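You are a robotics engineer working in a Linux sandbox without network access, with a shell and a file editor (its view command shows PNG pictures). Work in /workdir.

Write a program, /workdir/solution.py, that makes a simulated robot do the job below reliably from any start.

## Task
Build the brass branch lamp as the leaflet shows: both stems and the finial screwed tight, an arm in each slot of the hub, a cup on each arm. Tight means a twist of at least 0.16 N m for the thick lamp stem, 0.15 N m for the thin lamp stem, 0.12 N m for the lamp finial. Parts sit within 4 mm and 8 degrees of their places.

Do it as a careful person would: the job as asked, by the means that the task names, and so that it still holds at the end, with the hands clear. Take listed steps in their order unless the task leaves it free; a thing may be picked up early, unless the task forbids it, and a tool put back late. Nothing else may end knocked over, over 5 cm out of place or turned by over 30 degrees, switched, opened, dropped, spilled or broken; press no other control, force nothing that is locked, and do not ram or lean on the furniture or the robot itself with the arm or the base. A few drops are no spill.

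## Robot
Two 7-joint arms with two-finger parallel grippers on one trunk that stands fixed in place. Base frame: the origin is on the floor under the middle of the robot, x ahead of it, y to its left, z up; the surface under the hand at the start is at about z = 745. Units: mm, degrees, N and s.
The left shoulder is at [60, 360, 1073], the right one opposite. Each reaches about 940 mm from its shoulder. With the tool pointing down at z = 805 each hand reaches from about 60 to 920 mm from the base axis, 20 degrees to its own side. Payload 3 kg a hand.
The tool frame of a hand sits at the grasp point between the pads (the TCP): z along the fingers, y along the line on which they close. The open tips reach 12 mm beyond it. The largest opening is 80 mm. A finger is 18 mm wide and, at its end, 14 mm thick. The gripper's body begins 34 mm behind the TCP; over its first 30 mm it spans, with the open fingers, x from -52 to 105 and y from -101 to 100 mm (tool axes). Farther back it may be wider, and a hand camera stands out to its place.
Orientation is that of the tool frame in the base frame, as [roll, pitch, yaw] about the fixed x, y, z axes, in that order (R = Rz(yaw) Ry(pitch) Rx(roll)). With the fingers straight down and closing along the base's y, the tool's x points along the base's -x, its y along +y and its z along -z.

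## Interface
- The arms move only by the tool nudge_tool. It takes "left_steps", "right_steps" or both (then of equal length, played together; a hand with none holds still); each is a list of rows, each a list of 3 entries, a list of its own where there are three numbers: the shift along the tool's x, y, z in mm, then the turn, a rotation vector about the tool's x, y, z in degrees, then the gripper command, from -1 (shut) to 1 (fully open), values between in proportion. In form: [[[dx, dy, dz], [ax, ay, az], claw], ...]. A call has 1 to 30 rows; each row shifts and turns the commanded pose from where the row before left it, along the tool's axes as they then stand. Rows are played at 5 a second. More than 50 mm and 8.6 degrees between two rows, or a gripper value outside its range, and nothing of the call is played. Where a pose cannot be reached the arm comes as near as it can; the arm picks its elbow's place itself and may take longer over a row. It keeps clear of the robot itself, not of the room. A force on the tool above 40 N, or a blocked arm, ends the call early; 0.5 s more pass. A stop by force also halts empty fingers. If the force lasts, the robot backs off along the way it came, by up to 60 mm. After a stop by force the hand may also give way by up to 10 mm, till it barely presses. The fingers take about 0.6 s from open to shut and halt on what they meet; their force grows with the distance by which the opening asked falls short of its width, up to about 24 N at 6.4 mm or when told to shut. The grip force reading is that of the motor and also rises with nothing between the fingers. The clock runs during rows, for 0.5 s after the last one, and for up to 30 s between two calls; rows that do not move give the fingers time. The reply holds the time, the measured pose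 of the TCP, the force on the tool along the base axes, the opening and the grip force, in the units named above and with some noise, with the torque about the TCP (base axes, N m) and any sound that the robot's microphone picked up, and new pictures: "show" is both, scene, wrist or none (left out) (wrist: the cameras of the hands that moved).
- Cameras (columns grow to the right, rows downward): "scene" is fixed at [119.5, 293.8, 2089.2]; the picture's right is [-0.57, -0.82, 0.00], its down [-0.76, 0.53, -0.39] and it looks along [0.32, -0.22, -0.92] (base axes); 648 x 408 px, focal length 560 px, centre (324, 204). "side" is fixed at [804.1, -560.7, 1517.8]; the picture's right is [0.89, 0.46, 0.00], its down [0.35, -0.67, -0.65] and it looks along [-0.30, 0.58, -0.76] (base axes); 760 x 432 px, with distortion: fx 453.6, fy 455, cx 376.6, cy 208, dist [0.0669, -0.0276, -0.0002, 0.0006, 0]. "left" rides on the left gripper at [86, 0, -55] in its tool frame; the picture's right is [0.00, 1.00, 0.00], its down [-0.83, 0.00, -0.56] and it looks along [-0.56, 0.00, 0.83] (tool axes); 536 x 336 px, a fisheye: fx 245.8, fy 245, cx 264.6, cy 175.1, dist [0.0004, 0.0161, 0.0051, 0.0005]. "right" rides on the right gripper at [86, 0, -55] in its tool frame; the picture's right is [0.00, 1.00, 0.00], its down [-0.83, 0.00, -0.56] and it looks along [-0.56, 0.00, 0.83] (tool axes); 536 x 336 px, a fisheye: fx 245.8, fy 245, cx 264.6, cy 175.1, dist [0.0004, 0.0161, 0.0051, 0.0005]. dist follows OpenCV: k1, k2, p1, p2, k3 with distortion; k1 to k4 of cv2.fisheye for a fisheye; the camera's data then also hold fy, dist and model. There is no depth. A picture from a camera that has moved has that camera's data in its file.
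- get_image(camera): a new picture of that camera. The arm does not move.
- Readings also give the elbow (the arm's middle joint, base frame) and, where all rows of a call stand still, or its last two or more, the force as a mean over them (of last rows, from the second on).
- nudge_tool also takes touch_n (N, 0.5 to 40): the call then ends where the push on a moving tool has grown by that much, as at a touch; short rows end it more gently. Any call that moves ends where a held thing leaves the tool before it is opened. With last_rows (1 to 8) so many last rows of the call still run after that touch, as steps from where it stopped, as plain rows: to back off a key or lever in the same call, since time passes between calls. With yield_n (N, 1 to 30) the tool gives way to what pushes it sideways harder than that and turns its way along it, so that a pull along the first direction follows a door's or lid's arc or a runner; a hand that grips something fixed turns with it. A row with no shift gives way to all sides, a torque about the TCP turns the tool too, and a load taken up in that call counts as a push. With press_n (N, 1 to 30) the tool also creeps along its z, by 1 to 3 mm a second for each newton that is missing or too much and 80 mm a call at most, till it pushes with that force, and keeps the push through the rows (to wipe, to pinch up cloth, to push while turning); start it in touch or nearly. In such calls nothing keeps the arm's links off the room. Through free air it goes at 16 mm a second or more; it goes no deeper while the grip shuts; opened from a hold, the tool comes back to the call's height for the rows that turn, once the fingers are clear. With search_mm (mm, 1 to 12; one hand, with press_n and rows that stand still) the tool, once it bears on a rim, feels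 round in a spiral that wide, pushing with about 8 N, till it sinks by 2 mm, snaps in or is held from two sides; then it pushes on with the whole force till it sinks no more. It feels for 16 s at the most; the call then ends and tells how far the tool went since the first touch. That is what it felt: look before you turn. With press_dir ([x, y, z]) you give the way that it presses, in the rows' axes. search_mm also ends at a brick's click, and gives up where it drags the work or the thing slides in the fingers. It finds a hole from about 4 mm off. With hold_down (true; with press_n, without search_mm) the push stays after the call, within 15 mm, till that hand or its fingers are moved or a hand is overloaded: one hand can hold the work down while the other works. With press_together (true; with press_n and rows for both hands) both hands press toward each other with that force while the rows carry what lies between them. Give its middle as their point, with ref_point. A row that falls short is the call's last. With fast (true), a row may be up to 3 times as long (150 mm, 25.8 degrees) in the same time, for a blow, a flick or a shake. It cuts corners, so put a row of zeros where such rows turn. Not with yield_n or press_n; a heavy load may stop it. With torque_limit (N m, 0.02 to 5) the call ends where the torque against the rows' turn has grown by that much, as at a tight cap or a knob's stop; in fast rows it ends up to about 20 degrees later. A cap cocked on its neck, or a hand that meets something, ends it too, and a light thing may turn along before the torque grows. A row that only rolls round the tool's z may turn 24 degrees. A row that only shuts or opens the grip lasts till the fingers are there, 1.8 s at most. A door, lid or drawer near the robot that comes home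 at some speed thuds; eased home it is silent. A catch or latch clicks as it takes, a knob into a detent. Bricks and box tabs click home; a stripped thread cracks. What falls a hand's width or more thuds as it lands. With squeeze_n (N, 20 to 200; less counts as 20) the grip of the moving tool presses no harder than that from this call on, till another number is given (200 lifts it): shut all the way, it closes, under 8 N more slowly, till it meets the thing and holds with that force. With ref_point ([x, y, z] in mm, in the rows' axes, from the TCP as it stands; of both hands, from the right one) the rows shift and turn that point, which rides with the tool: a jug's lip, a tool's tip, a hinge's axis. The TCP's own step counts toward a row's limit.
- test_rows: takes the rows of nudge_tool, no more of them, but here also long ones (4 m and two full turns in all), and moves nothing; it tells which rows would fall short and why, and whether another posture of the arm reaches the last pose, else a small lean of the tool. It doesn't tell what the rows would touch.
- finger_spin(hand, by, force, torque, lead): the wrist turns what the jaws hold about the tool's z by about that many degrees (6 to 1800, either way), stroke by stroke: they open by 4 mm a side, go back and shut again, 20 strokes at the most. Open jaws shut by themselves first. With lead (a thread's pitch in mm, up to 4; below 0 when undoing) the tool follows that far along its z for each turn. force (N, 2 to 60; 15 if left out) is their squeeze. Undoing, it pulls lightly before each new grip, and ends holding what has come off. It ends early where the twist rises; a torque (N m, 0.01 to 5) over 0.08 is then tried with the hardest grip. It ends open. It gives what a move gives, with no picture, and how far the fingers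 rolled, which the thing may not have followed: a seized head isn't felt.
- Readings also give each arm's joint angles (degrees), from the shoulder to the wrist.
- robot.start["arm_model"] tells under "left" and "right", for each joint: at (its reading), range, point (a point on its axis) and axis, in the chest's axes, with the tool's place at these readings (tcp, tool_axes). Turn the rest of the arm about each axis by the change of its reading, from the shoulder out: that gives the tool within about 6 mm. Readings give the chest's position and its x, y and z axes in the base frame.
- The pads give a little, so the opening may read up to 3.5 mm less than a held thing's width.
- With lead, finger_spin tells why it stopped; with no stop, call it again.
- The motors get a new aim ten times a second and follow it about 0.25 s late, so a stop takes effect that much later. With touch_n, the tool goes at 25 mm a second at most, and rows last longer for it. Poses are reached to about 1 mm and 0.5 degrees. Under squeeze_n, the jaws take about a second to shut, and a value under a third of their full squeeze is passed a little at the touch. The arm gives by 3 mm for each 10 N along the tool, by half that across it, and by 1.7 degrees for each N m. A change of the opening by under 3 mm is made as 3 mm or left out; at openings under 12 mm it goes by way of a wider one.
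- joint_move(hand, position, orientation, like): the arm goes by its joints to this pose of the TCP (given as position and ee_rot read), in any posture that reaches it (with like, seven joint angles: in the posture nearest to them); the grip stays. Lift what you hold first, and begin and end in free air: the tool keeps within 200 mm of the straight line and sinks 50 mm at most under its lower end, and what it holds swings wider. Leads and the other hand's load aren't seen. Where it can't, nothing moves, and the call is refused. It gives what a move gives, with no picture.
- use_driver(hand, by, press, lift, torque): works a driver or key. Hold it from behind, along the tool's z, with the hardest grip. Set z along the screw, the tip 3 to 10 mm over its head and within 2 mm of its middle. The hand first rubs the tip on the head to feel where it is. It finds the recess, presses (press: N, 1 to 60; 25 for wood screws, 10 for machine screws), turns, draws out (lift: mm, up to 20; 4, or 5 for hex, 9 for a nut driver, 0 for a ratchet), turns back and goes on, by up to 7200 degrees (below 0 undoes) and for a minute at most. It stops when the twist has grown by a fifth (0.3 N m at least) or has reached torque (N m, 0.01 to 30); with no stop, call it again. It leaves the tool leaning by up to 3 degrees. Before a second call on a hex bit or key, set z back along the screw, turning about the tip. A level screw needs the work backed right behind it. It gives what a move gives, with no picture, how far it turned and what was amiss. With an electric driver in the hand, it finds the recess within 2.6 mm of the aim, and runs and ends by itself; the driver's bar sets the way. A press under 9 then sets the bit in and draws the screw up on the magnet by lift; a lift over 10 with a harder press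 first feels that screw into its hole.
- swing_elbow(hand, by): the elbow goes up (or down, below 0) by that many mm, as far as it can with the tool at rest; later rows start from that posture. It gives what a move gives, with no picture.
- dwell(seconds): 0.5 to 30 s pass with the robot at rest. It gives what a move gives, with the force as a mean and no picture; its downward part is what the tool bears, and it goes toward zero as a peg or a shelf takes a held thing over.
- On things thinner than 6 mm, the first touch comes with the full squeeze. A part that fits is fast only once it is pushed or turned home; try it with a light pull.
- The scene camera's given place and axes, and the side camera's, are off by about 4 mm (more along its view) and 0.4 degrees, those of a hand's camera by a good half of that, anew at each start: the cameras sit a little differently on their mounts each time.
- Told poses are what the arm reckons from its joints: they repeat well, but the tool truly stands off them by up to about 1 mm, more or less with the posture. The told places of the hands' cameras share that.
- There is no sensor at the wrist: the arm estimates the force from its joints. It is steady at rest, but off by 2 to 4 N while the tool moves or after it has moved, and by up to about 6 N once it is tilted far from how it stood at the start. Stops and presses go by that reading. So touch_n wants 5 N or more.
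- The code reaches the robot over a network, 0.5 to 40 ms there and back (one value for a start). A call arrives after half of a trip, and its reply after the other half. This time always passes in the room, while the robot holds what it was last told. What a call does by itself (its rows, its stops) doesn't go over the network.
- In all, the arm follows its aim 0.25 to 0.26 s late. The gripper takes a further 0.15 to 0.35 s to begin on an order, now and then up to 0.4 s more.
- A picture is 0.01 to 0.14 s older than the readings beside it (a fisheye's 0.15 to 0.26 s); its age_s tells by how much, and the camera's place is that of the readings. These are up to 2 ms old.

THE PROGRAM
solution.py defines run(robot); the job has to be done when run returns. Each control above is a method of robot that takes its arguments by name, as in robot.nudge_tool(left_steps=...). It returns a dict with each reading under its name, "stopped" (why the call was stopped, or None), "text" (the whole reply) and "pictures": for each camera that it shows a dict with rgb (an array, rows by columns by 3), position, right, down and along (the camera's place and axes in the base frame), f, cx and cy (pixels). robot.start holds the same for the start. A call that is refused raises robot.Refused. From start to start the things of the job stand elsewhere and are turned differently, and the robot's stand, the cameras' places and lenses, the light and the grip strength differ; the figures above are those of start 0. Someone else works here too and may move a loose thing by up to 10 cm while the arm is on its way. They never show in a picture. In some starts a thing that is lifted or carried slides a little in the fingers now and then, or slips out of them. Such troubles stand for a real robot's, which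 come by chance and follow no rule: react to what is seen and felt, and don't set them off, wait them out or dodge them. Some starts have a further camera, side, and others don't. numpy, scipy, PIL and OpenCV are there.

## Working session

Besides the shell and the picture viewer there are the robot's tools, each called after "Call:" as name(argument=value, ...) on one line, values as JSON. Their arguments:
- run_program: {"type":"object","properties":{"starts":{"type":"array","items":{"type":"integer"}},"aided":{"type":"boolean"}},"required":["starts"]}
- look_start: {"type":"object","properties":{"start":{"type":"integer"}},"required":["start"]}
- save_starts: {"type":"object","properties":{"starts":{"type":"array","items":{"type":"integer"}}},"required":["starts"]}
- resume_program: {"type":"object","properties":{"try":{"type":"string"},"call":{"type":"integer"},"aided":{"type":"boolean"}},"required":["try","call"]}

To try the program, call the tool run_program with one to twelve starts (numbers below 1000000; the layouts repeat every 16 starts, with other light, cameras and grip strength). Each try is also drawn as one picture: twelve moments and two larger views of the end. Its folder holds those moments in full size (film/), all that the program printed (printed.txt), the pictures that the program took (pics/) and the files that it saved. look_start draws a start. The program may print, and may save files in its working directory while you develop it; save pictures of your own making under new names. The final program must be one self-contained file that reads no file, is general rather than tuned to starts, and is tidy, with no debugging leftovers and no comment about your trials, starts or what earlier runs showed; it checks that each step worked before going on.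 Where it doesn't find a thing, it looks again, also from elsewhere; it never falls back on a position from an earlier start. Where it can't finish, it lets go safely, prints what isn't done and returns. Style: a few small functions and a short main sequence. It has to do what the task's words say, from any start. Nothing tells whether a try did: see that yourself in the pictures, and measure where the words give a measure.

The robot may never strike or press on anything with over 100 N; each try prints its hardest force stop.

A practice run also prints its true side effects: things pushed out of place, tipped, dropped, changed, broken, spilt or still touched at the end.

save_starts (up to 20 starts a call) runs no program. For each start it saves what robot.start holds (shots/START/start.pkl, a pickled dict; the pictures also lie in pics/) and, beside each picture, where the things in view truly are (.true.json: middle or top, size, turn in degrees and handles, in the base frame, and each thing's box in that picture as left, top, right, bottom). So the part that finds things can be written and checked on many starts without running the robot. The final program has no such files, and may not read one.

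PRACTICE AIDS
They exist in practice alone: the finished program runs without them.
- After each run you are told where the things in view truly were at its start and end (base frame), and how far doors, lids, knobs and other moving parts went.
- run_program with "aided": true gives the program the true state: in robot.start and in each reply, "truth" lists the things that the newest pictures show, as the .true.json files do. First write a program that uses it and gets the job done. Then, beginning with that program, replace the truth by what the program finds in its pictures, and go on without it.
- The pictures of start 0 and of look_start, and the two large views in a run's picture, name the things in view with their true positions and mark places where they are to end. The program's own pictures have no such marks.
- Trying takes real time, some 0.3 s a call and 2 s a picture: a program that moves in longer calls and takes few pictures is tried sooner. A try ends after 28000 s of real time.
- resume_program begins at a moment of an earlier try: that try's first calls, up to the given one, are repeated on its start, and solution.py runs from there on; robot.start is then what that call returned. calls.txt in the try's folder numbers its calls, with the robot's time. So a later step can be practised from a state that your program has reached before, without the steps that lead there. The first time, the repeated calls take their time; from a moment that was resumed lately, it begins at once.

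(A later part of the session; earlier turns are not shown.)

```bash
cd /workdir && cat src/h_bench.py src/i_plan.py
```

```text
# ---------------------------------------------------------------- the bench

BACK = shift(z=np.array([0, -25, -60]))   # the way of the tool out of a grasp
BLOCKS = as_balls(np.vstack(apply(RACK, skin([box((-11, 11), (-16, 16), (0, 20))], 4))))
LEAFLET = as_balls(np.array([(170 + 0.736 * z, y, z - 8) for z in range(0, 270, 11) for y in range(-330, 331, 20)]))


def design():
    """The places of all parts in the finished lamp, each on its carrier, in the leaflet's order."""
    column = [Part(FOOT, np.eye(4))]
    for shape in COLUMN:
        column.append(Part(shape, shift(z=shape.seat), column[-1]))
    arms = [Part(ARM, slot, column[2]) for slot in IN_SLOTS]
    return column + arms + [Part(CUP, PIN @ shift(z=CUP.seat), arm) for arm in arms]


class Bench:
    """What the robot knows: where the board is, which parts lie loose and which make up the lamp so far."""

    def __init__(self, robot):
        self.hands = left, right = Hand(robot, "left"), Hand(robot, "right")
        left.other, right.other = right, left
        self.board = find_board([View(robot.start["pictures"][hand.name], hand) for hand in self.hands])
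        self.loose, self.lamp, self.places = [], [], design()
        self.slack = []   # screwed parts that have not been felt to be tight

    def vacant(self):
        return [place for place in self.places if place not in self.lamp]

    def missing(self, shape):
        return KIT[shape] - sum(part.shape is shape for part in self.parts())

    def parts(self):
        return self.loose + self.lamp + [hand.part for hand in self.hands if hand.part]

    def obstacles(self, without=None):
        fixed = np.vstack([BLOCKS, LEAFLET]) + [*self.board, BOARD, 0]
        return np.vstack([fixed] + [as_balls(part.cloud) for part in self.parts() if part is not without])

    def height(self, points):
        """How high the lowest of each row of points is above the board or the table."""
        on_board = (np.abs(points[..., :2] - self.board) < (163, 403)).all(-1)
        return (points[..., 2] - np.where(on_board, BOARD, TABLE)).min(-1)

    def tip_height(self, tools, widths):
        """The height of the fingers, shut to these widths or opened."""
        return self.height(np.hstack([apply(tools @ shift(y=side * (widths / 2 + play)), FINGER_CORNERS * [1, side, 1])
                                      for side in (-1, 1) for play in (0, PLAY)]))

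    def room(self, hand, tools, joints, widths, balls, play=PLAY, load=np.zeros((0, 3))):
        """How near a hand, its arm and its load come to the balls or to the board, at each pose."""
        if not len(tools):
            return np.zeros(0)
        near = (np.abs(balls[:, :3] - tools[:, :3, 3].mean(0)) < np.ptp(tools[:, :3, 3], axis=0) + 270).all(1)
        sparse = (balls[:, 3] > 0) | (np.arange(len(balls)) % 5 == 0)
        arm = np.hstack([hand.chain.links(joints), as_balls(apply(tools, load), 2)])
        return np.min([hand_room(tools, widths, balls[near], play), ball_room(arm, balls[sparse]),
                       self.height(apply(tools, BODY_CORNERS)), self.height(arm[..., :3] - arm[..., 3:] * Z)], 0)

    def rate(self, hand, ways, widths, without=None, other=None):
        """The cost of each way, a row of the tool's poses, and the joint angles at its poses.

        The other arm counts as parked unless its balls are given.
        """
        balls = np.vstack([self.obstacles(without), hand.other.balls(hand.other.parked) if other is None else other])
        angles, awkward = hand.chain.reach(ways[:, 0])
        joints, room, widths = [], np.full(len(ways), 99.0), np.broadcast_to(widths, len(ways))
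        for tools in np.swapaxes(ways, 0, 1):
            joints.append(hand.chain.solve(tools, angles, 5))
            awkward = np.where(np.abs(joints[-1][0] - angles).max(1) < 45, np.maximum(awkward, joints[-1][1]), np.inf)
            angles, live = joints[-1][0], np.isfinite(awkward) & (room > 1)
            room[live] = np.minimum(room[live], self.room(hand, tools[live], angles[live], widths[live], balls))
        return awkward + np.where(room > 1, 10 / np.maximum(room, 1), np.inf), np.stack([q for q, _ in joints], 1)


# ---------------------------------------------------------------- getting about

def cheapest_route(stations, risk):
    """The stations between the first and the second on the cheapest route, or None; risks are weighed only when needed."""
    costs, weighed = 30 + (np.abs(stations[:, None] - stations) * [2, 2, 1, 2, 1, 1, 1]).max(2), set()
    while len(weighed) < 700:
        totals, onward = dijkstra(costs.T, indices=1, return_predecessors=True)
        if np.isinf(totals[0]):
            break
        route = [0]
        while route[-1] != 1:
            route.append(onward[route[-1]])
        legs = set(zip(route, route[1:])) - weighed
        if not legs:
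            log("  travel vias", len(route) - 2, "of", len(stations), "checked", len(weighed), "cost %.0f" % totals[0])  #DEV
            return stations[route[1:-1]]
        for leg in legs:
            costs[leg] += risk(*stations[list(leg)])
        weighed |= legs


def travel(bench, hand, goal, joints):
    """Takes a hand through free air to a pose, by the quickest route that keeps clear of everything."""
    balls = np.vstack([bench.obstacles(hand.part)[::3], hand.other.balls()])
    load = apply(hand.part.offset, hand.part.shape.cloud[::8]) if hand.part else np.zeros((0, 3))

    def room(angles):
        tools = hand.chain.forward(angles)[0]
        tips = bench.tip_height(tools, np.full(len(tools), hand.width))
        return np.minimum(bench.room(hand, tools, angles, hand.width, balls, 0, load), tips), tools[:, :3, 3]

    def around(place, seed):
        steps = box((-70, 0), (0, 130 * np.sign(hand.chain.points[0, 1])), (0, 50, 110, 190))[1:]
        angles, awkward = hand.chain.solve(np.array([*shift(*steps.T) @ place, place @ BACK[2]]), seed)
        return angles[np.isfinite(awkward) & (np.abs(angles - seed).max(1) < 80)]

    def risk(first, last):
        rooms, spots = room(np.linspace(first, last, 4 + int(np.abs(first - last).max() / 5)))
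        lack = (np.minimum(22, (end_rooms + 0.3 * cdist(spots, places)).min(1)) - 4 - rooms).max()
        bulge = norm(spots - np.linspace(spots[0], spots[-1], len(spots))).max()
        sag = min(spots[0, 2], spots[-1, 2]) - spots[:, 2].min()
        return np.inf if lack > 9 or bulge > 150 or sag > 35 else 40 * max(lack, 0)

    ends = np.array([hand.joints, joints])
    end_rooms, places = room(ends)
    vias = np.vstack([around(hand.pose, hand.joints), around(goal, joints), ends.mean(0), (*hand.parked[:6], ends[:, 6].mean())])
    for count in (0, 100, 250):   # where the plain stations are not enough, others are scattered between the ends
        blends = np.random.default_rng(count).dirichlet([0.4, 0.4, 0.2], (count, 7)) @ np.vstack([ends, hand.parked])
        strays = np.random.default_rng(count).normal(np.diagonal(blends, 0, 1, 2), (12, 12, 0, 12, 12, 12, 12))
        stations = np.vstack([vias, np.clip(strays, hand.chain.low, hand.chain.high)])
        rooms, spots = room(stations)
        inside = (np.abs(spots - (560, 0, 1030)) < (260, 560, 230)).all(1)
        route = cheapest_route(np.vstack([ends, stations[(rooms > 15) & inside]]), risk)
        if route is not None:
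            for via in route:
                hand.swing(hand.chain.forward(via[None])[0][0], via)
            return hand.swing(goal, joints)
    raise Trouble(f"the {hand.name} hand finds no clear route")


def park(bench, hand):
    if np.abs(hand.joints - hand.parked).max() > 12:
        travel(bench, hand, hand.chain.forward(hand.parked[None])[0][0], hand.parked)


def sights(target, headings, slopes, distances, glances=(0,)):
    """The tool's poses in which its camera sees a target, along a heading and down a slope, so far off its own axis."""
    heading, slope, distance, glance = np.transpose(list(product(headings, slopes, distances, glances)))
    eyes = shift(*target) @ turn(Z, heading) @ turn(Y, 90 + slope) @ shift(z=-distance)
    return eyes @ turn(Z, 90) @ turn(X, glance) @ inverse(MOUNT)


def peek(bench, hand, tools, costs, other=None):
    """Takes a picture from the best of these poses; returns a list that is empty if there is room at none."""
    rating, joints = bench.rate(hand, tools[:, None], hand.width, hand.part, other)
    best = np.argmin(rating + costs + hand.effort(joints[:, 0]) / 2)
    if np.isinf(rating[best]):
        return []
    log("  peek", hand.name, "rating %.1f cost %.1f" % (rating[best], costs[best]), "eye", (tools[best] @ MOUNT)[:3, 3], "tilt %.0f" % np.degrees(np.arccos(-tools[best, 2, 2])))  #DEV
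    if other is None:
        park(bench, hand.other)
    travel(bench, hand, tools[best], joints[best, 0])
    return [hand.look()]


def peek_from(bench, hand, eye, heading, slope):
    """Takes a picture from a point, or from farther back if there is no room."""
    distances = np.arange(0, 200, 30)
    return peek(bench, hand, sights(eye, [heading], [slope], distances), distances / 60)


# ---------------------------------------------------------------- looking round

def survey(bench, aside=0):
    """Looks over the whole board and finds the loose parts; the first time it also calibrates the cameras."""
    views, turned = [], []
    for hand, side in zip(bench.hands, (1, -1)):
        for x, y, slope in ((-110, 110, 75), (-40, 110, 58), (-40, 310, 58), (-110, 310, 75)):
            views += peek_from(bench, hand, (*bench.board + (x, side * y + aside), 985), 0, slope)
        for heading in (90, -90) * (not bench.lamp):
            turned += peek_from(bench, hand, (*bench.board + (-60, 250 * side + 20 - 86 * np.sign(heading)), 945), heading, 56)
    if not bench.lamp:
        change = calibrate(views + turned, landmarks(Brass(views, bench.board)))
        log("calibration", change[:2].ravel())  #DEV
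        bench.board = find_board(views)
    brass = Brass(views, bench.board)
    for place in search(brass, views, FOOT, 1, [BOARD]):
        bench.lamp = bench.lamp or bench.places[:1]
        bench.lamp[0].put(shift(*place[:2, 3], BOARD))
    bench.loose = []
    for shape in list(KIT)[1:]:
        usual = ([BOARD, BOARD - 4, BOARD + 20], shift(*bench.board, BOARD) @ IN_RACK) if shape is ARM else ([BOARD],)
        for options in (usual, ([TABLE],)):
            if bench.missing(shape):
                bench.loose += [Part(shape, place) for place in search(brass, views, shape, bench.missing(shape), *options)]
    log_bench(bench)  #DEV


# ---------------------------------------------------------------- choosing grasps

HANDOVER, RELAY = 8, 12   # the costs of passing a part to the other hand, and of doing so by way of the board
HOVER = 5                 # how far above its carrier a part is aimed


def seating_ways(bench, hand, shape, goal, grasps, widths):
    """For each grasp the least cost of seating the part with it, the part's pose then, the tool's way and the joint angles on it.

    The way leads from beside the goal to above it, down and back out.
    """
    goals = goal @ shape.turns
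    tools = goals @ grasps[:, None]
    over = shift(z=shape.entry + HOVER) @ tools
    ways = np.stack([np.stack([over @ shift(0, side, -45), over, tools, tools @ BACK[2]], 2) for side in (-60, 60)], 2)
    ways = ways.reshape(-1, 4, 4, 4)
    cost, joints = bench.rate(hand, ways, np.repeat(widths, 2 * len(goals)), hand.part)
    cost += (shape is not ARM) * (np.abs(ways[:, 1, 0, 1]) + hand.effort(joints[:, 0]) / 9)   # fingers left and right, in sight
    crossing = (bench.lamp[0].pose - goal)[1, 3] * np.sign(hand.chain.points[0, 1])
    cost += np.clip(crossing / 2 - 5, 0, 20)   # an arm that reaches past the lamp leaves the other no room to watch
    best = cost.reshape(len(grasps), -1).argmin(1)
    rows = best + 2 * len(goals) * np.arange(len(grasps))
    return cost[rows], goals[best // 2], ways[rows], joints[rows]


def meeting_places(bench):
    """The poses of a part in which the hands may pass it, over the board."""
    spots = np.array([(bench.board[0] - 110, y, z) for y in (-190, -70, 70, 190) for z in (900, 990, 1080)])
    return (pose(position=spots)[:, None] @ yaws(30)).reshape(-1, 4, 4)


def crowding(shape, grasp, width, margin=2):
    """While one hand has this grasp, the cost of each turn of each grasp for the other hand."""
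    balls = np.vstack([hand_balls(grasp, width, width + 2 * PLAY), hand_balls(grasp @ BACK[1], width + 2 * PLAY)[::3]])
    balls = balls[norm(balls[:, :3]) < 190]
    tools, widths = (shape.turns[:, None] @ shape.grasps).reshape(-1, 4, 4), np.tile(shape.widths, len(shape.turns))
    room = hand_room(tools, widths, balls)
    free = room > margin
    room[free] = np.minimum(room[free], hand_room(tools[free] @ BACK[1], widths[free], balls))
    return np.where(room > margin, 15 / np.maximum(room, 2), np.inf).reshape(len(shape.turns), -1)


@cache
def passes(bench, shape):
    """For each giving hand, the cost of a handover from each grasp to each grasp."""
    tools = meeting_places(bench)[:, None, None] @ shape.turns[:, None] @ shape.grasps
    awkward = {hand: hand.chain.reach(tools.reshape(-1, 4, 4))[1].reshape(tools.shape[:3]) for hand in bench.hands}
    tight = np.array([crowding(shape, *grasp) for grasp in zip(shape.grasps, shape.widths)])
    return {hand: HANDOVER + (awkward[hand][:, 0, :, None, None] + awkward[hand.other][:, None] + tight).min((0, 2))
            for hand in bench.hands}


def relay_cost(shape, direct):
    """For each grasp, the cost of setting the part down and picking it up anew: small if it then stands upright."""
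    return RELAY + min(cost.min() for cost in direct.values()) + np.where(shape.seating & (shape is not ARM), 0, 35)


def prospects(bench, shape, goal):
    """For each hand and grasp, the cost of seating the part at once, and the least cost by any means."""
    direct = {hand: np.full(len(shape.grasps), np.inf) for hand in bench.hands}
    for hand, cost in direct.items():
        cost[shape.seating] = seating_ways(bench, hand, shape, goal, shape.grasps[shape.seating], shape.widths[shape.seating])[0]
    relayed = relay_cost(shape, direct)
    least = first = {hand: np.minimum(direct[hand], relayed) for hand in direct}
    for _ in range(3):
        least = {hand: np.minimum(first[hand], (passes(bench, shape)[hand] + least[hand.other]).min(1)) for hand in direct}
    return direct, least


PLAIN = shift(y=np.array([0, -4, 4]))   # small changes to a grasp, and larger ones for a part that is hemmed in
STRAINED = turn(Y, np.array([0, -20, 20, -38, 38]))[:, None] @ turn(box((0, -11, 11), [0], (0, -14, 14)))
LIFT = shift(z=35)


def approaches(bench, part, changes):
    """The tool's poses on a loose part, levelled, changed and raised to clear the board, with their costs, grasps and turns."""
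    shape, changes = part.shape, changes.reshape(-1, 4, 4)
    options = np.array(list(product(range(len(shape.turns)), range(len(shape.grasps)), (0, 1, 2), range(len(changes)))))
    ideal = part.pose @ shape.turns[options[:, 0]] @ shape.grasps[options[:, 1]]
    levelling = np.degrees(np.arctan2(ideal[:, 2, 1], -ideal[:, 2, 2])) * options[:, 2] / 2
    tools = ideal @ turn(X, levelling) @ changes[options[:, 3]]
    keep = (np.maximum(ideal, tools)[:, 2, 2] < -0.4) & (np.abs(levelling) < 25) & ((np.abs(levelling) > 2) | (options[:, 2] == 0))
    (turns, holds, _, change), ideal, tools, levelling = options[keep].T, ideal[keep], tools[keep], levelling[keep]
    widths, (aside, strain) = shape.widths[holds], gap(changes[change], np.eye(4))
    sunk = np.maximum(0.5 - bench.tip_height(tools, widths), 0)
    tools = shift(z=sunk) @ tools
    loss = np.max([apply((tools - ideal) @ shift(y=side * widths / 2), 12 * Z)[:, 2] for side in (-1, 1)], 0)
    cost = (loss / 4) ** 2 + np.abs(levelling) / 30 + 3 * (1 + tools[:, 2, 2]) + aside / 2 + strain / 8
    keep = (loss < 7.5) & (widths + 2 * aside < 75)
    return tools[keep], cost[keep], holds[keep], turns[keep]


Pick = namedtuple("Pick", "cost hand part tool hold turn joints")


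def picks_of(bench, hands, part, changes, least, earlier):
    """The ways to pick up a part, given the later costs of each grasp; those near an earlier choice are cheaper."""
    tools, cost, holds, turns = approaches(bench, part, changes)
    if earlier:
        cost += gap(tools, earlier.tool)[1] / 15 + gap(tools, earlier.tool)[0] / 10
    cost += min(norm((part.pose - bench.lamp[0].pose)[:2, 3]), 200) / 15   # parts near the lamp go before it spreads
    ways = np.stack([tools, LIFT @ tools, tools @ BACK[1], tools @ BACK[2]], 1)
    for hand in hands:
        rating, joints = bench.rate(hand, ways, part.shape.widths[holds], part)
        rating += cost + (least[hand][holds] if least else 0)
        for i in np.flatnonzero(np.isfinite(rating)):
            yield Pick(rating[i], hand, part, tools[i], holds[i], part.shape.turns[turns[i]], joints[i, -1])


def best_pick(bench, hands, parts, least=None, earlier=None):
    """The cheapest way to pick up one of the parts, or None."""
    for changes in (PLAIN, STRAINED):
        picks = [pick for part in parts for pick in picks_of(bench, hands, part, changes, least, earlier)]
        if picks:
            log("  strained") if changes is STRAINED else None  #DEV
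            return min(picks, key=lambda pick: pick.cost)


def next_pick(bench, shape, least):
    """The best pick of a part of this shape or, if all are hemmed in, of the nearest part that may be in the way."""
    parts = [part for part in bench.loose if part.shape is shape]
    choice = best_pick(bench, bench.hands, parts, least)
    distances = {other: min((cdist(part.cloud[::4], other.cloud[::4]).min() for part in parts), default=np.inf)
                 for other in bench.loose if other not in parts}
    for other in sorted(distances, key=distances.get):
        if not choice and distances[other] < 80:
            choice = best_pick(bench, bench.hands, [other])
    if not choice:
        raise Trouble(f"no {shape.name} can be taken")
    return choice
```

```bash
cd /workdir && cat src/j_carry.py src/k_fit.py
```

```text
# ---------------------------------------------------------------- taking and passing parts

def close_on(hand, part, hold):
    """Shuts the fingers on a part; tells whether they hold it as meant."""
    hand.grip(0)
    log("  width", hand.width, "nominal", part.shape.widths[hold])  #DEV
    return abs(hand.width - part.shape.widths[hold]) < 2.5 + 0.05 * hand.width


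def take(hand, part, hold, ideal):
    """Records a part in the hand, squared by the pads; ideal is where the tool would be for an exact grasp."""
    off = inverse(ideal) @ hand.pose
    grasp = part.shape.grasps[hold] @ shift(off[0, 3], 0, off[2, 3]) @ turn(Y, rotation_vector(off)[1])
    part.put(hand.pose @ inverse(grasp), hand)
    hand.part, hand.hold = part, hold


def check_hold(hand, views):
    """Measures how the part sits in the fingers; tells whether it was made out."""
    part = hand.part
    if hand.empty:
        raise Trouble(f"the {part.shape.name} has slipped out")
    alone = all(view.hand is hand for view in views)   # its own camera judges distance badly, and tells only of a clear slide
    result = locate(part.shape, part.pose, views, [1 if alone else 2, 0.6, 2.5, 2, 4, 1.5], hand.pose)
    if result.support < 0.6:
        slid = locate(part.shape, part.pose, views, [4, 0.6, 5, 3, 14, 3], hand.pose)
        result = slid if slid.support > 0.6 and slid.merit > result.merit + 15 else result
    change = inverse(hand.pose) @ result.pose @ inverse(part.pose) @ hand.pose  #DEV
    log("  hold", part.shape.name, "support %.2f" % result.support, result.merit, "change", change[:3, 3], rotation_vector(change))  #DEV
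    if result.support > 0.45 and not (alone and np.less(gap(result.pose @ hand.grasp, hand.pose), (3, 5)).all()):
        part.put(result.pose, hand)
    tru(part)  #DEV
    return result.support > 0.45


def release(hand):
    """Opens the fingers where they are; returns the part that they held."""
    part, hand.part = hand.part, None
    if part:
        part.put(part.pose)
    if hand.opening < 1:
        hand.grip(hand.width + 2 * PLAY)
    return part


def let_go(hand):
    release(hand)
    hand.move(hand.aim @ BACK[2])


def pick(bench, choice, least=None):
    """Looks at the chosen part from close by, adjusts the grasp to it and lifts it; returns the hand."""
    hand, part, shape = choice.hand, choice.part, choice.part.shape
    log("pick", shape.name, hand.name, "hold", choice.hold, "cost %.1f" % choice.cost, brief(part.pose))  #DEV
    park(bench, hand.other)
    for _ in range(3):
        travel(bench, hand, choice.tool @ BACK[2], choice.joints)
        result = locate(shape, part.pose, [hand.look()], FLAT)
        log("  see support %.2f" % result.support, "moved", gap(result.pose, part.pose))  #DEV
        part.put(result.pose)
        tru(part)  #DEV
        choice = result.support > 0.55 and best_pick(bench, [hand], [part], least, choice)
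        if not choice:
            raise Trouble(f"the {shape.name} is not where it was")
        if np.less(gap(hand.pose, choice.tool @ BACK[2]), (20, 20)).all():
            break
    width = shape.widths[choice.hold]
    hand.opening = min(width + 2 * PLAY, 80)
    hand.move(choice.tool @ BACK[1], 12)
    low = bench.tip_height(choice.tool[None], np.array([width]))[0] < 1.5
    short = hand.feel(choice.tool @ shift(z=1.5 * low), 3)
    log("  short %.1f" % short, "low", low)  #DEV
    if short > 4.5 or not close_on(hand, part, choice.hold):
        let_go(hand)
        raise Trouble(f"the {shape.name} was not gripped")
    bench.loose.remove(part)
    take(hand, part, choice.hold, part.pose @ choice.turn @ shape.grasps[choice.hold])
    hand.move(LIFT @ hand.aim, 12)
    check_hold(hand, [hand.look()])
    return hand


def meeting(bench, giver, least):
    """The best way for the other hand to take a part over: its grasp, and both hands' poses and joint angles."""
    taker, shape, places = giver.other, giver.part.shape, meeting_places(bench)
    after = crowding(shape, giver.grasp, giver.width) + least[taker]
    first, giving = bench.rate(giver, (places @ giver.grasp)[:, None] @ BACK[[2, 0]], giver.width, giver.part)
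    first += giver.effort(giving[:, 1])
    places, first, giving = (column[np.argsort(first)[:40]] for column in (places, first, giving[:, 1]))
    options = []
    for index in np.argsort(after, None)[:6]:
        turned, hold = np.unravel_index(index, after.shape)
        grasp = shape.turns[turned] @ shape.grasps[hold]
        second, taking = bench.rate(taker, (places @ grasp)[:, None] @ BACK[[0, 2]], shape.widths[hold], giver.part)
        cost = first + second + after[turned, hold] + taker.effort(taking[:, 1])
        options += [(cost[i], hold, grasp, places[i], giving[i], taking[i]) for i in np.flatnonzero(np.isfinite(cost))]
    for cost, hold, grasp, place, giving, taking in sorted(options, key=lambda option: option[0]):
        arms = ball_room(taker.chain.links(taking), giver.balls(giving)).min()
        if min(arms, ball_room(giver.chain.links(giving[None]), taker.balls(taking[0]))[0]) > 10:
            log("handover", giver.name, "to hold", hold, "cost %.1f" % cost, brief(place))  #DEV
            return hold, grasp, place, giving, taking[1]


def hand_over(bench, giver, hold, grasp, place, giving, taking):
    """Passes a part to the other hand, unless it is seen to have slid to where that grasp has no room."""
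    taker, part = giver.other, giver.part
    park(bench, taker)
    travel(bench, giver, place @ giver.grasp, giving)
    travel(bench, taker, part.pose @ grasp @ BACK[2], taking)
    if not check_hold(giver, [giver.look(), taker.look()]):
        raise Trouble(f"the {part.shape.name} is not seen in the fingers")
    turned = gap(part.shape.turns @ part.shape.grasps[hold], grasp)[1].argmin()
    if np.isinf(crowding(part.shape, giver.grasp, giver.width, 0)[turned, hold]) or gap(part.pose, place)[1] > 20:
        return
    taker.opening = min(part.shape.widths[hold] + 2 * PLAY, 80)
    taker.move(part.pose @ grasp @ shift(z=-45), 8)
    if taker.feel(part.pose @ grasp) > 3 or not close_on(taker, part, hold):
        let_go(taker)
        raise Trouble(f"the {part.shape.name} was not handed over")
    ideal = part.pose @ grasp
    release(giver)
    take(taker, part, hold, ideal)
    giver.move(giver.aim @ BACK[2])
    check_hold(taker, [giver.look(), taker.look()])


def put_down(bench, hand, taker=None):
    """Sets the held part down in a free spot of the board; with a taker, in one where that hand can pick it up."""
    part, shape = hand.part, hand.part.shape
    spots = np.array([(x, y) for x in range(-110, 111, 22) for y in range(-350, 351, 25)]) + bench.board
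    free = cKDTree(bench.obstacles(part)[:, :2]).query(spots)[0] - norm(shape.cloud - shape.middle).max()
    spots = spots[np.argsort(norm(spots - (400, 0 if taker else hand.pose[1, 3])) - 20 * np.minimum(free, 25))[:16]]
    rests = [min(rest @ shape.turns, key=lambda turned: (turned @ hand.grasp)[2, 2]) for rest in shape.rests]
    rests = [shift(*-apply(rest, shape.middle)[:2], -apply(rest, shape.cloud)[:, 2].min()) @ rest for rest in rests]
    places = (shift(*spots.T, BOARD)[:, None, None] @ yaws(45)[:, None] @ np.array(rests)).reshape(-1, 4, 4)
    places = places[((places @ hand.grasp)[:, 2, 2] < -0.6) & (bench.tip_height(places @ hand.grasp, np.full(len(places), hand.width)) > -3)]
    tools = places @ hand.grasp
    cost, joints = bench.rate(hand, np.stack([tools @ BACK[2], tools, shift(z=40) @ tools], 1), hand.width, part)
    if taker:
        cost += np.minimum(bench.rate(taker, (places @ shape.grasps[0])[:, None] @ BACK, shape.widths[0], part)[0], 50)
    if np.isinf(cost.min(initial=np.inf)):
        raise Trouble(f"there is no place for the {shape.name}")
    best = np.argmin(cost + 3 * tools[:, 2, 2])
    log("put down", brief(places[best]), cost[best])  #DEV
    park(bench, hand.other)
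    travel(bench, hand, shift(z=40) @ tools[best], joints[best, 2])
    hand.feel(shift(z=-2) @ tools[best], 3)
    part.put(places[best])
    bench.loose.append(part)
    let_go(hand)


def fetch(bench, shape, goal):
    """Gets a part into a hand, and into a grasp, that can seat it at the goal."""
    direct, least = prospects(bench, shape, goal)
    log("fetch", shape.name, brief(goal), "direct", [cost[shape.seating] for cost in direct.values()])  #DEV
    for _ in range(10):
        hand = next((hand for hand in bench.hands if hand.part), None)
        if not hand:
            choice = next_pick(bench, shape, least)
            hand = pick(bench, choice, least if choice.part.shape is shape else None)
        if hand.part.shape is not shape:
            put_down(bench, hand)
            continue
        now = np.inf
        if shape.seating[hand.hold] and hand.grasp[2, 2] < (-0.98 if shape.thread else 0):
            now = seating_ways(bench, hand, shape, goal, hand.grasp[None], hand.width)[0][0]
        passed = (passes(bench, shape)[hand][hand.hold] + least[hand.other]).min()
        relayed = relay_cost(shape, direct)[hand.hold]
        if now <= min(passed, relayed) + 2 and np.isfinite(now):
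            return hand
        way = passed < relayed and meeting(bench, hand, least)
        if way:
            hand_over(bench, hand, *way)
        else:
            put_down(bench, hand, min(direct, key=lambda other: direct[other].min()))
    raise Trouble(f"no hand can seat the {shape.name}")


# ---------------------------------------------------------------- looking at the lamp

def fit_lamp(bench, views, doubt, pivot):
    """Where these views show the lamp as a whole."""
    foot = bench.lamp[0]
    if not views:
        raise Trouble("there is no room to look at the lamp")
    outline = Outline([apply(inverse(foot.pose) @ part.pose, piece) for part in bench.lamp for piece in part.shape.pieces])
    result = locate(outline, foot.pose, views, doubt, pivot)
    log("  lamp", views[0].hand.name, "support %.2f" % result.support, result.merit, "moved", (result.pose - foot.pose)[:3, 3], "to", result.pose[:2, 3])  #DEV
    if result.support < 0.4:
        raise Trouble("the lamp is not where it was")
    return result.pose


def find_lamp(bench, views):
    """Corrects where the lamp stands."""
    bench.lamp[0].put(fit_lamp(bench, views, [4, 4, 0.01, 0.01, 0.01, 0.01], bench.lamp[0].pose))


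def aligned(bench, view):
    """A view, corrected by the lamp in it: the two arms reckon their places a little differently."""
    view.told = bench.lamp[0].pose @ inverse(fit_lamp(bench, [view], [2, 2, 1, 0.15, 0.15, 0.15], view.frame)) @ view.told
    return view


def find_slots(hub, views):
    """Corrects how the hub is turned."""
    fits = [fit(SLOTS, hub.pose @ turn(Z, yaw), views, [0.3, 0.3, 0.05, 0.01, 0.01, 6], hub.pose) for yaw in range(-30, 31, 12)]
    best = max(fits, key=lambda result: result.merit)
    log("  slots", [(round(f.support, 2), round(rotation_vector(inverse(hub.pose) @ f.pose)[2], 1)) for f in fits])  #DEV
    if best.support < 0.25:
        raise Trouble("the hub's slots are not seen")
    hub.put(hub.pose @ turn(Z, rotation_vector(inverse(hub.pose) @ best.pose)[2]), hub.carrier)
    tru(hub)  #DEV


def height_over(part, goal):
    return apply(part.pose - goal, part.shape.tip)[2]


def on_lamp(shape, goal, views, height=0):
    """The fit of a part at its place on the lamp; it is first sought so high above that place."""
    doubt = [0.4, 0.4, 3, 0.7, 1.5, 1] if shape is ARM else [0.4, 0.4, 3, 1.5, 1.5, 8]
    guess = shift(z=np.clip(height, 0, shape.entry)) @ goal
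    result = locate(shape, guess, views, doubt, guess @ shift(*shape.tip))
    off = inverse(goal) @ result.pose  #DEV
    log("  seated?", shape.name, "support %.2f" % result.support, result.merit, off[:3, 3], rotation_vector(off))  #DEV
    tru(Part(shape, result.pose))  #DEV
    return result


def sits(result, goal):
    off = inverse(goal) @ result.pose
    return result.support > 0.45 and abs(off[2, 3]) < 3 and off[2, 2] > 0.993


def sight_costs(target, tools, obstacles, spare):
    """What distance and hindrances cost the camera at these poses; what is within spare of the target does not hinder."""
    rays = (tools @ MOUNT)[:, :3, 3] - target
    beams = as_balls(target + (rays / norm(rays)[:, None])[:, None] * np.arange(spare, 150, 9)[:, None])
    return norm(rays) / 60 + np.clip(12 - ball_room(beams, np.vstack(obstacles)), 0, None) / 2


def look_at_lamp(bench):
    """Looks at the lamp from both sides."""
    views = []
    for hand, heading in zip(bench.hands, (-60, 60)):
        eye = apply(bench.lamp[0].pose @ turn(Z, heading), (-165, 0, 255))
        views += peek_from(bench, hand, eye, heading, 42)
    find_lamp(bench, views)
    return views


def look_closely(bench, place):
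    """Looks at a place on the lamp with each hand, from close by."""
    target = apply(place.pose, place.shape.middle)
    tools = sights(target, range(0, 360, 20), (25, 40, 55), (150, 190, 240))
    costs = sight_costs(target, tools, [as_balls(part.cloud[::2]) for part in bench.lamp if part not in (place, place.carrier)], 30)
    costs += 4 * (place.shape is ARM) * ((tools @ MOUNT)[:, :3, 2] @ place.pose[:3, 0]) ** 2
    return [aligned(bench, view) for hand in bench.hands for view in peek(bench, hand, tools, costs)]


def watch(bench, hand, way, joints):
    """Brings the other hand to where its camera sees from the side what this one seats; returns that view in a list."""
    watcher, tip = hand.other, apply(way[1] @ hand.part.offset, hand.part.shape.tip)
    if watcher.width < 75:
        watcher.grip(80)
    tools = sights(tip, range(0, 360, 15), (10, 20, 30), (160, 190, 220, 260), (-5, 10, 24))
    tools = tools[tools[:, 2, 2] < -0.62]
    rays = (tools @ MOUNT)[:, :3, 3] - tip
    rays /= norm(rays)[:, None]
    costs = sight_costs(tip, tools, [hand_balls(way[1], hand.width), *(as_balls(part.cloud[::2]) for part in bench.lamp)], 15)
    costs += 4 * rays[:, 2] + 5 * (rays @ way[1, :3, 0]) ** 2
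    body = [as_balls(apply(tool, BODY_SKIN[::5]), 20) for tool in way]
    return peek(bench, watcher, tools, costs, np.vstack([*body, *hand.chain.links(joints), hand.balls()]) + [0, 0, 0, 12])


# ---------------------------------------------------------------- seating parts

SWEEP = np.array([(x, y * way, 0) for x, way in ((0, 1), (0.6, -1), (-0.6, 1)) for y in (1, 0, -1)] + [(0, 0, 0)])


def rocked(shape, place, angle):
    """A part's pose, turned about its tip so that the outer end of an arm comes up."""
    return place @ shift(*shape.tip) @ turn(Y, -angle) @ shift(*-shape.tip)


def insert(hand, goal, look, radius):
    """Aims the held part and feels for the way onto its carrier; tells whether it has gone in."""
    part, shape = hand.part, hand.part.shape
    aim = rocked(shape, goal, 2 * (shape is ARM))   # an arm jams if its outer end hangs down
    hand.move(aim @ shift(4 * (shape is ARM), 0, shape.entry + HOVER) @ hand.grasp, 15)
    if not (check_hold(hand, look()) or check_hold(hand, look(own=True))):
        return False
    hand.aim = between(hand.aim, hand.pose, 0.5)
    hand.play([shift(z=shape.entry + 2) @ aim @ hand.grasp])
    target = shift(z=max(shape.entry - 6, shape.thread - 0.5)) @ aim @ hand.grasp
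    short = hand.feel(target, 2)
    if short > 1.2:
        hand.play(shift(*(radius * SWEEP @ goal[:3, :3].T + max(short - 1.5, 0) * Z).T) @ target)
        hand.feel(target, 2)
    log("  short %.1f, then at %.1f" % (short, height_over(part, goal)))  #DEV
    check_hold(hand, look())
    log("  tip off", apply(inverse(goal) @ part.pose, shape.tip) - shape.tip, "entry", shape.entry)  #DEV
    return height_over(part, goal) < shape.entry - (0.4 if shape.thread else 3)


def press_home(hand, goal):
    """Pushes a part that has gone in the rest of the way down, and rocks it where it jams."""
    part = hand.part
    for _ in range(3 if part.shape is ARM else 1):
        if hand.feel(shift(z=-height_over(part, goal) - 1) @ hand.aim, 2, 9) < 2:
            break
        hand.play([rocked(part.shape, part.pose, 2.5) @ hand.grasp])
    log("  pressed to %.1f" % height_over(part, goal))  #DEV


def settle(hand, goal, look):
    """Presses the held part home and lets go, and grips it again while it is seen to stay high; tells whether it sits."""
    part = hand.part
    for attempt in range(3):
        press_home(hand, goal)
        release(hand)
        result = on_lamp(part.shape, goal, look(own=True), height_over(part, goal))
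        if sits(result, goal):
            return True
        if attempt == 2 or result.support < 0.45 or not close_on(hand, part, hand.hold):
            return False
        hand.part = part
        part.put(result.pose, hand)
        hand.play([rocked(part.shape, part.pose, 3 * (part.shape is ARM)) @ hand.grasp])


def twist_of(hand):   #DEV
    opening, start = hand.opening, hand.aim  #DEV
    hand.grip(0)  #DEV
    for step in (0, 3, 3, 5):  #DEV
        hand.play([hand.aim @ turn(Z, step)], still=3)  #DEV
    loaded = hand.torque[2]  #DEV
    hand.opening = opening  #DEV
    hand.play(still=5)  #DEV
    hand.play(still=3)  #DEV
    log("  TWIST %.2f" % (loaded - hand.torque[2]))  #DEV


def screw(bench, hand, goal):
    """Screws the held part down its stud; tells whether, after some turns, the twist rose above what it needs."""
    part, turned = release(hand), 0
    park(bench, hand.other)
    heading = np.degrees(np.arctan2(hand.pose[1, 1], hand.pose[0, 1])) - 90
    hand.move(pose(position=(*goal[:2, 3], hand.pose[2, 3])) @ turn(Z, heading) @ DOWN)
    for margin in (1.5, 1.5, 1.5, 1.25, 1.1):   # a weak grip slips before the larger margin is reached
        reply = hand.read(hand.robot.finger_spin(hand=hand.name, by=1440, force=15, torque=margin * part.shape.twist, lead=1.25))
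        hand.aim, hand.opening = hand.pose, float(hand.width)
        turned += abs(reply["fingers rolled"])
        if "rose to the torque" in reply["text"] and turned > 600:
            twist_of(hand)  #DEV
            return True
        if "hold nothing" in reply["text"]:
            hand.grip(part.shape.widths[0] + 2 * PLAY)
            break
    return False


def seat(bench, hand, place):
    """Seats the held part in its place, under the eye of the other hand, and lets go of it."""
    shape = place.shape
    _, (goal,), (way,), (joints,) = seating_ways(bench, hand, shape, place.pose, hand.grasp[None], hand.width)
    place.put(goal, place.carrier)
    log("seat", shape.name, hand.name, brief(goal))  #DEV
    park(bench, hand.other)
    travel(bench, hand, way[0], joints[0])
    views = [hand.look()]
    find_lamp(bench, views)
    check_hold(hand, views)
    side = [aligned(bench, view) for view in watch(bench, hand, way, joints)]
    if not check_hold(hand, views + side) or gap(goal @ hand.grasp, way[2])[1] > 12:
        raise Trouble(f"the {shape.name} has slid in the fingers")
    goal = (on_lamp(ARM, place.carrier.pose, views + side) if shape is CUP else place.carrier).pose @ place.offset

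    def look(own=shape is CUP):   # from the side, a finger hides most of a cup
        return [aligned(bench, hand.other.look()) for _ in side] + ([hand.look()] if own or not side else [])

    try:
        if not any(insert(hand, goal, look, radius) for radius in (1.5, 2.2, 1.2)):
            raise Trouble(f"the {shape.name} does not go in")
    except Trouble:
        hand.feel(shift(z=(way[1] - hand.pose)[2, 3]) @ hand.aim, 5, 15)
        hand.feel(way[0], 10, 12)
        raise
    seated = screw(bench, hand, goal) if shape.thread else settle(hand, goal, look)
    if seated:
        bench.lamp.append(place)
    let_go(hand)
    if not seated:
        raise Trouble(f"the {shape.name} does not sit right")
```

```bash
cd /workdir && cat src/l_main.py; cat devlog.py; cat build.py; cat x_few.py; cat mkresume.py
```

```text
# ---------------------------------------------------------------- the job

def free_hands(bench):
    """Backs the hands away from whatever they are close to, and sets down what they hold."""
    for hand in bench.hands:
        hand.play(still=2)
        if hand.empty:
            release(hand)
        balls = np.vstack([bench.obstacles(hand.part), hand.other.balls()])
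        if hand.pose[2, 3] < BOARD + 40 or hand_room(hand.pose[None], hand.width, balls)[0] < 12:
            hand.feel(LIFT @ hand.aim if hand.part else hand.aim @ BACK[2], 10, 12)
    for hand in bench.hands:
        if hand.part:
            put_down(bench, hand)


def find_strays(bench):
    """Looks for missing parts on the lamp itself, at the places that they were meant for."""
    views = []
    for place in bench.vacant():
        if bench.missing(place.shape) and (place.carrier in bench.lamp or place.shape is CUP and len(bench.lamp) > len(COLUMN)):
            views = views or look_at_lamp(bench)
            result = on_lamp(place.shape, place.pose, views)
            if sits(result, place.pose) and result.support > 0.55 and place.carrier in bench.lamp:
                bench.lamp.append(place)
                bench.slack += [place] * bool(place.shape.thread)
                continue
            result = max((locate(place.shape, shift(z=up) @ place.pose, views, ASKEW) for up in (4, place.shape.entry)),
                         key=lambda result: result.merit)
            if result.support > 0.55:
                bench.loose.append(Part(place.shape, result.pose))


def look_round(bench):
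    """Finds the parts; while any is missing, looks again from elsewhere."""
    for aside in (0, 70, -70):
        survey(bench, aside)
        if bench.lamp:
            find_strays(bench)
        if not any(bench.missing(shape) for shape in KIT):
            return
    if not bench.lamp:
        raise Trouble("the foot is not found")


def draw_near(bench, hand):
    """Slides the lamp by its thick stem toward the robot, if its far side would be out of reach."""
    foot = bench.lamp[0]
    moves = np.array([(-x, y, 0) for x in range(0, 46, 15) for y in (-20, 0, 20) if np.hypot(x, y) < 48])
    others = cKDTree(np.vstack([part.cloud for part in bench.loose] + [BLOCKS[:, :3] + (*bench.board, 0)])[:, :2])
    ends = foot.pose[:2, 3] + moves[:, :2]
    room = others.query(ends)[0]
    move = moves[np.argmin(np.maximum(ends[:, 0], 650) + norm(moves) / 20 - np.minimum(room, 110) / 3 + 99 * (room < 74))]
    log("draw near", move)  #DEV
    if move[0]:
        hand.feel(hand.aim @ inverse(BACK[2]), 10)
        hand.grip(0)
        hand.move(shift(*move) @ hand.aim, 5)
        foot.put(shift(*move) @ foot.pose)
        let_go(hand)


def turn_hub(bench, hub):
    """Chooses the turn of the hub at which the hands reach its slots most easily."""
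    turns = hub.pose @ turn(Z, np.arange(0, 72, 6))
    tools = shift(z=30) @ turns[:, None, None] @ IN_SLOTS[:, None] @ ARM.grasps[1:3]
    awkward = np.min([hand.chain.reach(tools.reshape(-1, 4, 4))[1] for hand in bench.hands], 0)
    cost = np.minimum(awkward.reshape(tools.shape[:3]).min(2), 20).sum(1)
    log("hub turn", cost)  #DEV
    hub.put(turns[np.argmin(cost + np.roll(cost, 1) + np.roll(cost, -1))], hub.carrier)


def mount(bench, place):
    hand = fetch(bench, place.shape, place.pose)
    seat(bench, hand, place)
    return hand


def build_column(bench):
    for place in bench.vacant():
        if place.shape is HUB:
            turn_hub(bench, place)
        if place.shape in COLUMN:
            hand = mount(bench, place)
            if place.shape is THICK:
                draw_near(bench, hand)
            checkpoint(bench)  #DEV


def build_branches(bench):
    """Mounts the arms from the farthest to the nearest, then the cups from left to right."""
    if not any(part.shape is ARM for part in bench.lamp):
        find_slots(next(part for part in bench.lamp if part.shape is HUB), look_at_lamp(bench))
    for shape, axis in ((ARM, 0), (CUP, 1)):
        for place in sorted(bench.vacant(), key=lambda place: -place.pose[axis, 3]):
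            if place.shape is shape:
                mount(bench, place)
                checkpoint(bench)  #DEV


def inspect(bench):
    """Looks over the arms and cups once more; one that does not sit right no longer counts as mounted."""
    views = look_at_lamp(bench)
    for part in [part for part in bench.lamp if part.shape in (ARM, CUP)]:
        if not (sits(on_lamp(part.shape, part.pose, views), part.pose)
                or sits(on_lamp(part.shape, part.pose, look_closely(bench, part)), part.pose)):
            bench.lamp = [other for other in bench.lamp if part not in (other, other.carrier)]
            raise Trouble(f"one {part.shape.name} no longer sits right")


def build(bench):
    """Builds on from what stands; after trouble it looks round anew, as long as that leads further."""
    progress = []
    while len(progress) < 16 and progress.count(len(bench.lamp)) < 5:
        try:
            free_hands(bench)
            look_round(bench)
            build_column(bench)
            build_branches(bench)
            return inspect(bench)
        except Trouble as trouble:
            print("Setback:", trouble)
            log("TROUBLE", trouble)  #DEV
            on_trouble(bench)  #DEV
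            progress.append(len(bench.lamp))


def clear_away(bench):
    try:
        free_hands(bench)
        for hand in bench.hands:
            park(bench, hand)
    except Trouble as trouble:
        print("Not done: the hands are not clear, as", trouble)


def run(robot):
    warnings.simplefilter("ignore")
    bench = Bench(robot)
    build(bench)
    clear_away(bench)
    faults = [f"one {place.shape.name} is not mounted" for place in bench.vacant()]
    faults += [f"the {place.shape.name} may not be tight" for place in bench.slack]
    print("Not done: " + "; ".join(faults) if faults else "The lamp is built.")
np.set_printoptions(precision=1,suppress=True,linewidth=190)
import sys; LOG=sys.stdout if globals().get('LOGNAME')=='/dev/stdout' else open(globals().get('LOGNAME','log.txt'),'w')
CALLS=[0]; LASTTRUTH=[[]]
def log(*a): print(*a,file=LOG,flush=True)
def brief(T):
    return '%s yaw %.1f tilt %.1f'%(np.round(T[:3,3],1),np.degrees(np.arctan2(T[1,0],T[0,0])),np.degrees(np.arccos(np.clip(T[2,2],-1,1))))
def log_reply(h,r):
    if r is h.robot.start: return
    CALLS[0]+=1
    if r.get('truth'): LASTTRUTH[0]=r['truth']
    extra=[l for l in r['text'].split('\n') if not l.startswith(('left_','right_','chest','t:','stopped')) and 'joints allow' not in l and 'picture' not in l and not l.startswith('truth')]
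    log('    #%d %s t%.1f'%(CALLS[0],h.name[0],r['t']),h.pose[:3,3],r[h.name+'_ee_rot'],'F',h.force,'M',r[h.name+'_wrist_torque'],'w',h.width,r[h.name+'_grasp_force'],'q',h.joints.round().astype(int),'PIC' if r.get('pictures') else '',(r['stopped'] or '')[:70],' | '.join(extra)[:300])
NPIC=[0]
def log_picture(h,p):
    CALLS[0]+=1; NPIC[0]+=1
    if p is None: return
    d=inverse(h.pose@MOUNT)@pose(np.transpose([p[x] for x in ("right","down","along")]),p["position"])
    log('    #%d %s PIC %d'%(CALLS[0],h.name[0],NPIC[0]),d[:3,3],np.round(10*rotation_vector(d)))
def tru(part,tag=''):
    c=apply(part.pose,part.shape.middle); k=part.shape.name.split()[0]
    ts=[t for t in LASTTRUTH[0] if k in t['name'].replace('lamp ','').split()]
    t=min(ts,key=lambda t:norm(np.array(t['centre'])-c)) if ts else None
    log('  ',tag,part.shape.name,brief(part.pose),*(('| middle-truth',c-t['centre'],'true yaw',t['yaw'],'tilt',t['tilt']) if t else ()))
def log_bench(b):
    log('board',b.board)
    for p in b.lamp+b.loose: tru(p,'survey')
def checkpoint(b):
    import pickle
    names={id(p):i for i,p in enumerate(b.lamp)}
    st=dict(board=b.board,cams=[h.camera_error for h in b.hands],open=[h.opening for h in b.hands],loose=[(p.shape.name,p.pose) for p in b.loose],lamp=[(p.shape.name,p.offset,names.get(id(p.carrier))) for p in b.lamp],model=b.hands[0].robot.start['arm_model'])
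    log('CHECKPOINT call',CALLS[0],'lamp',len(b.lamp))
    if globals().get('LOGNAME') is None: pickle.dump(st,open('state%d.pkl'%CALLS[0],'wb'))
def on_trouble(b): pass
"""python3 build.py dev|final [extra.py]  -> solution.py"""
import glob,sys,re
mode=sys.argv[1]
files=sorted(glob.glob('/workdir/src/*.py'))
if mode=='final':
    text=''.join(l for f in files for l in open(f) if '#DEV' not in l)
else:
    text=open(files[0]).read()+open('/workdir/devlog.py').read()+''.join(open(f).read() for f in files[1:])
    for f in sys.argv[2:]+['/workdir/x_wrap.py']: text+='\n'+open(f).read()
compile(text,'solution.py','exec')
open('/workdir/solution.py','w').write(text); print(len(text.split('\n')),'lines')
_N=[0]
def on_trouble(bench):
    _N[0]+=1
    if _N[0]>4: raise SystemExit('too many troubles')
"""python3 mkresume.py run:call ...  -> x_resume.py"""
import sys,pickle,base64
states=[]
for a in sys.argv[1:]:
    r,c=a.split(':'); st=pickle.load(open(f'runs/{r}/state{c}.pkl','rb'))
    st['t']=[float(l.split()[1]) for l in open(f'runs/{r}/calls.txt') if l.split()[0]==c][0]; st['call']=int(c)
    states.append(st)
open('x_resume.py','w').write('''
import pickle,base64
STATES=pickle.loads(base64.b64decode(%r))
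def _init(bench,robot):
    r=robot.dwell(seconds=0.5); st=min(STATES,key=lambda s:abs(s['t']+0.8-r['t']))
    CALLS[0]=st['call']+1; log('RESUME',st['call'],st['t'],r['t'])
    robot.start=dict(r,arm_model=st['model'])
    bench.hands=left,right=Hand(robot,'left'),Hand(robot,'right'); left.other,right.other=right,left
    SH={s.name:s for s in KIT}
    bench.board=st['board']; bench.loose=[Part(SH[n],T) for n,T in st['loose']]; old=[]; bench.lamp=[]; bench.places=design(); bench.slack=[]
    for n,T,c in st['lamp']:
        old.append(Part(SH[n],T,None if c is None else old[c]))
        p=min((p for p in bench.places if p.shape is SH[n]),key=lambda p:gap(p.pose,old[-1].pose)[0]); bench.lamp.append(p)
        if n!='arm': p.offset=T
    for h,c,o in zip(bench.hands,st['cams'],st['open']): h.camera_error=c; h.opening=o
Bench.__init__=_init
_look_round=look_round; _SKIP=[1]
def look_round(bench):
    if _SKIP: _SKIP.pop()
    else: _look_round(bench)
'''%base64.b64encode(pickle.dumps(states)).decode())
```

```bash
cd /workdir && for s in 0 1 2 7; do echo "== $s"; grep -n "TROUBLE\|TWIST\|Refused\|Traceback" runs/028_start$s/log.txt; done; grep -c "" v/f1.txt v/f2.txt; grep -h "Not done\|built" v/f1.txt v/f2.txt | cut -c1-120 | sort | uniq -c | sort -rn
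```

```text
== 0
82:TROUBLE the thick stem is not where it was
220:  TWIST 0.38
372:  TWIST 0.17
520:  TWIST 0.10
1063:Traceback (most recent call last):
1097:Refused: row 1 steps farther than a row can; nothing moved
== 1
80:TROUBLE the thick stem is not where it was
213:  TWIST 0.31
245:TROUBLE the right arm has met something
445:  TWIST 0.10
635:TROUBLE the right arm has met something
778:  TWIST 0.15
1118:TROUBLE the arm was not handed over
== 2
145:TROUBLE the lamp is not where it was
264:  TWIST 0.51
413:  TWIST 0.53
533:TROUBLE the finial has slid in the fingers
667:  TWIST 0.28
972:TROUBLE the arm was not gripped
1150:TROUBLE the arm does not sit right
1208:TROUBLE no arm can be taken
1209:Traceback (most recent call last):
1226:Traceback (most recent call last):
== 7
89:TROUBLE the thick stem was not gripped
161:TROUBLE the thick stem was not gripped
233:TROUBLE the thick stem was not gripped
305:TROUBLE the thick stem was not gripped
377:TROUBLE the thick stem was not gripped
378:Traceback (most recent call last):
394:Traceback (most recent call last):
v/f1.txt:162
v/f2.txt:144
     15 The lamp is built.
      8 Not done: one cup is not mounted
      3 Not done: one hub is not mounted; one thin stem is not mounted; one dish is not mounted; one finial is not mounted; one 
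      2 Not done: the hands are not clear, as there is no place for the arm
      1 Not done: one finial is not mounted; one arm is not mounted; one arm is not mounted; one arm is not mounted; one arm is 
      1 Not done: one dish is not mounted; one finial is not mounted; one arm is not mounted; one arm is not mounted; one arm is
      1 Not done: one cup is not mounted; one cup is not mounted; one cup is not mounted; one cup is not mounted
      1 Not done: one cup is not mounted; one cup is not mounted
      1 Not done: one arm is not mounted; one arm is not mounted; one cup is not mounted; one cup is not mounted; one cup is not
      1 Not done: one arm is not mounted; one arm is not mounted; one arm is not mounted; one arm is not mounted; one cup is not
```

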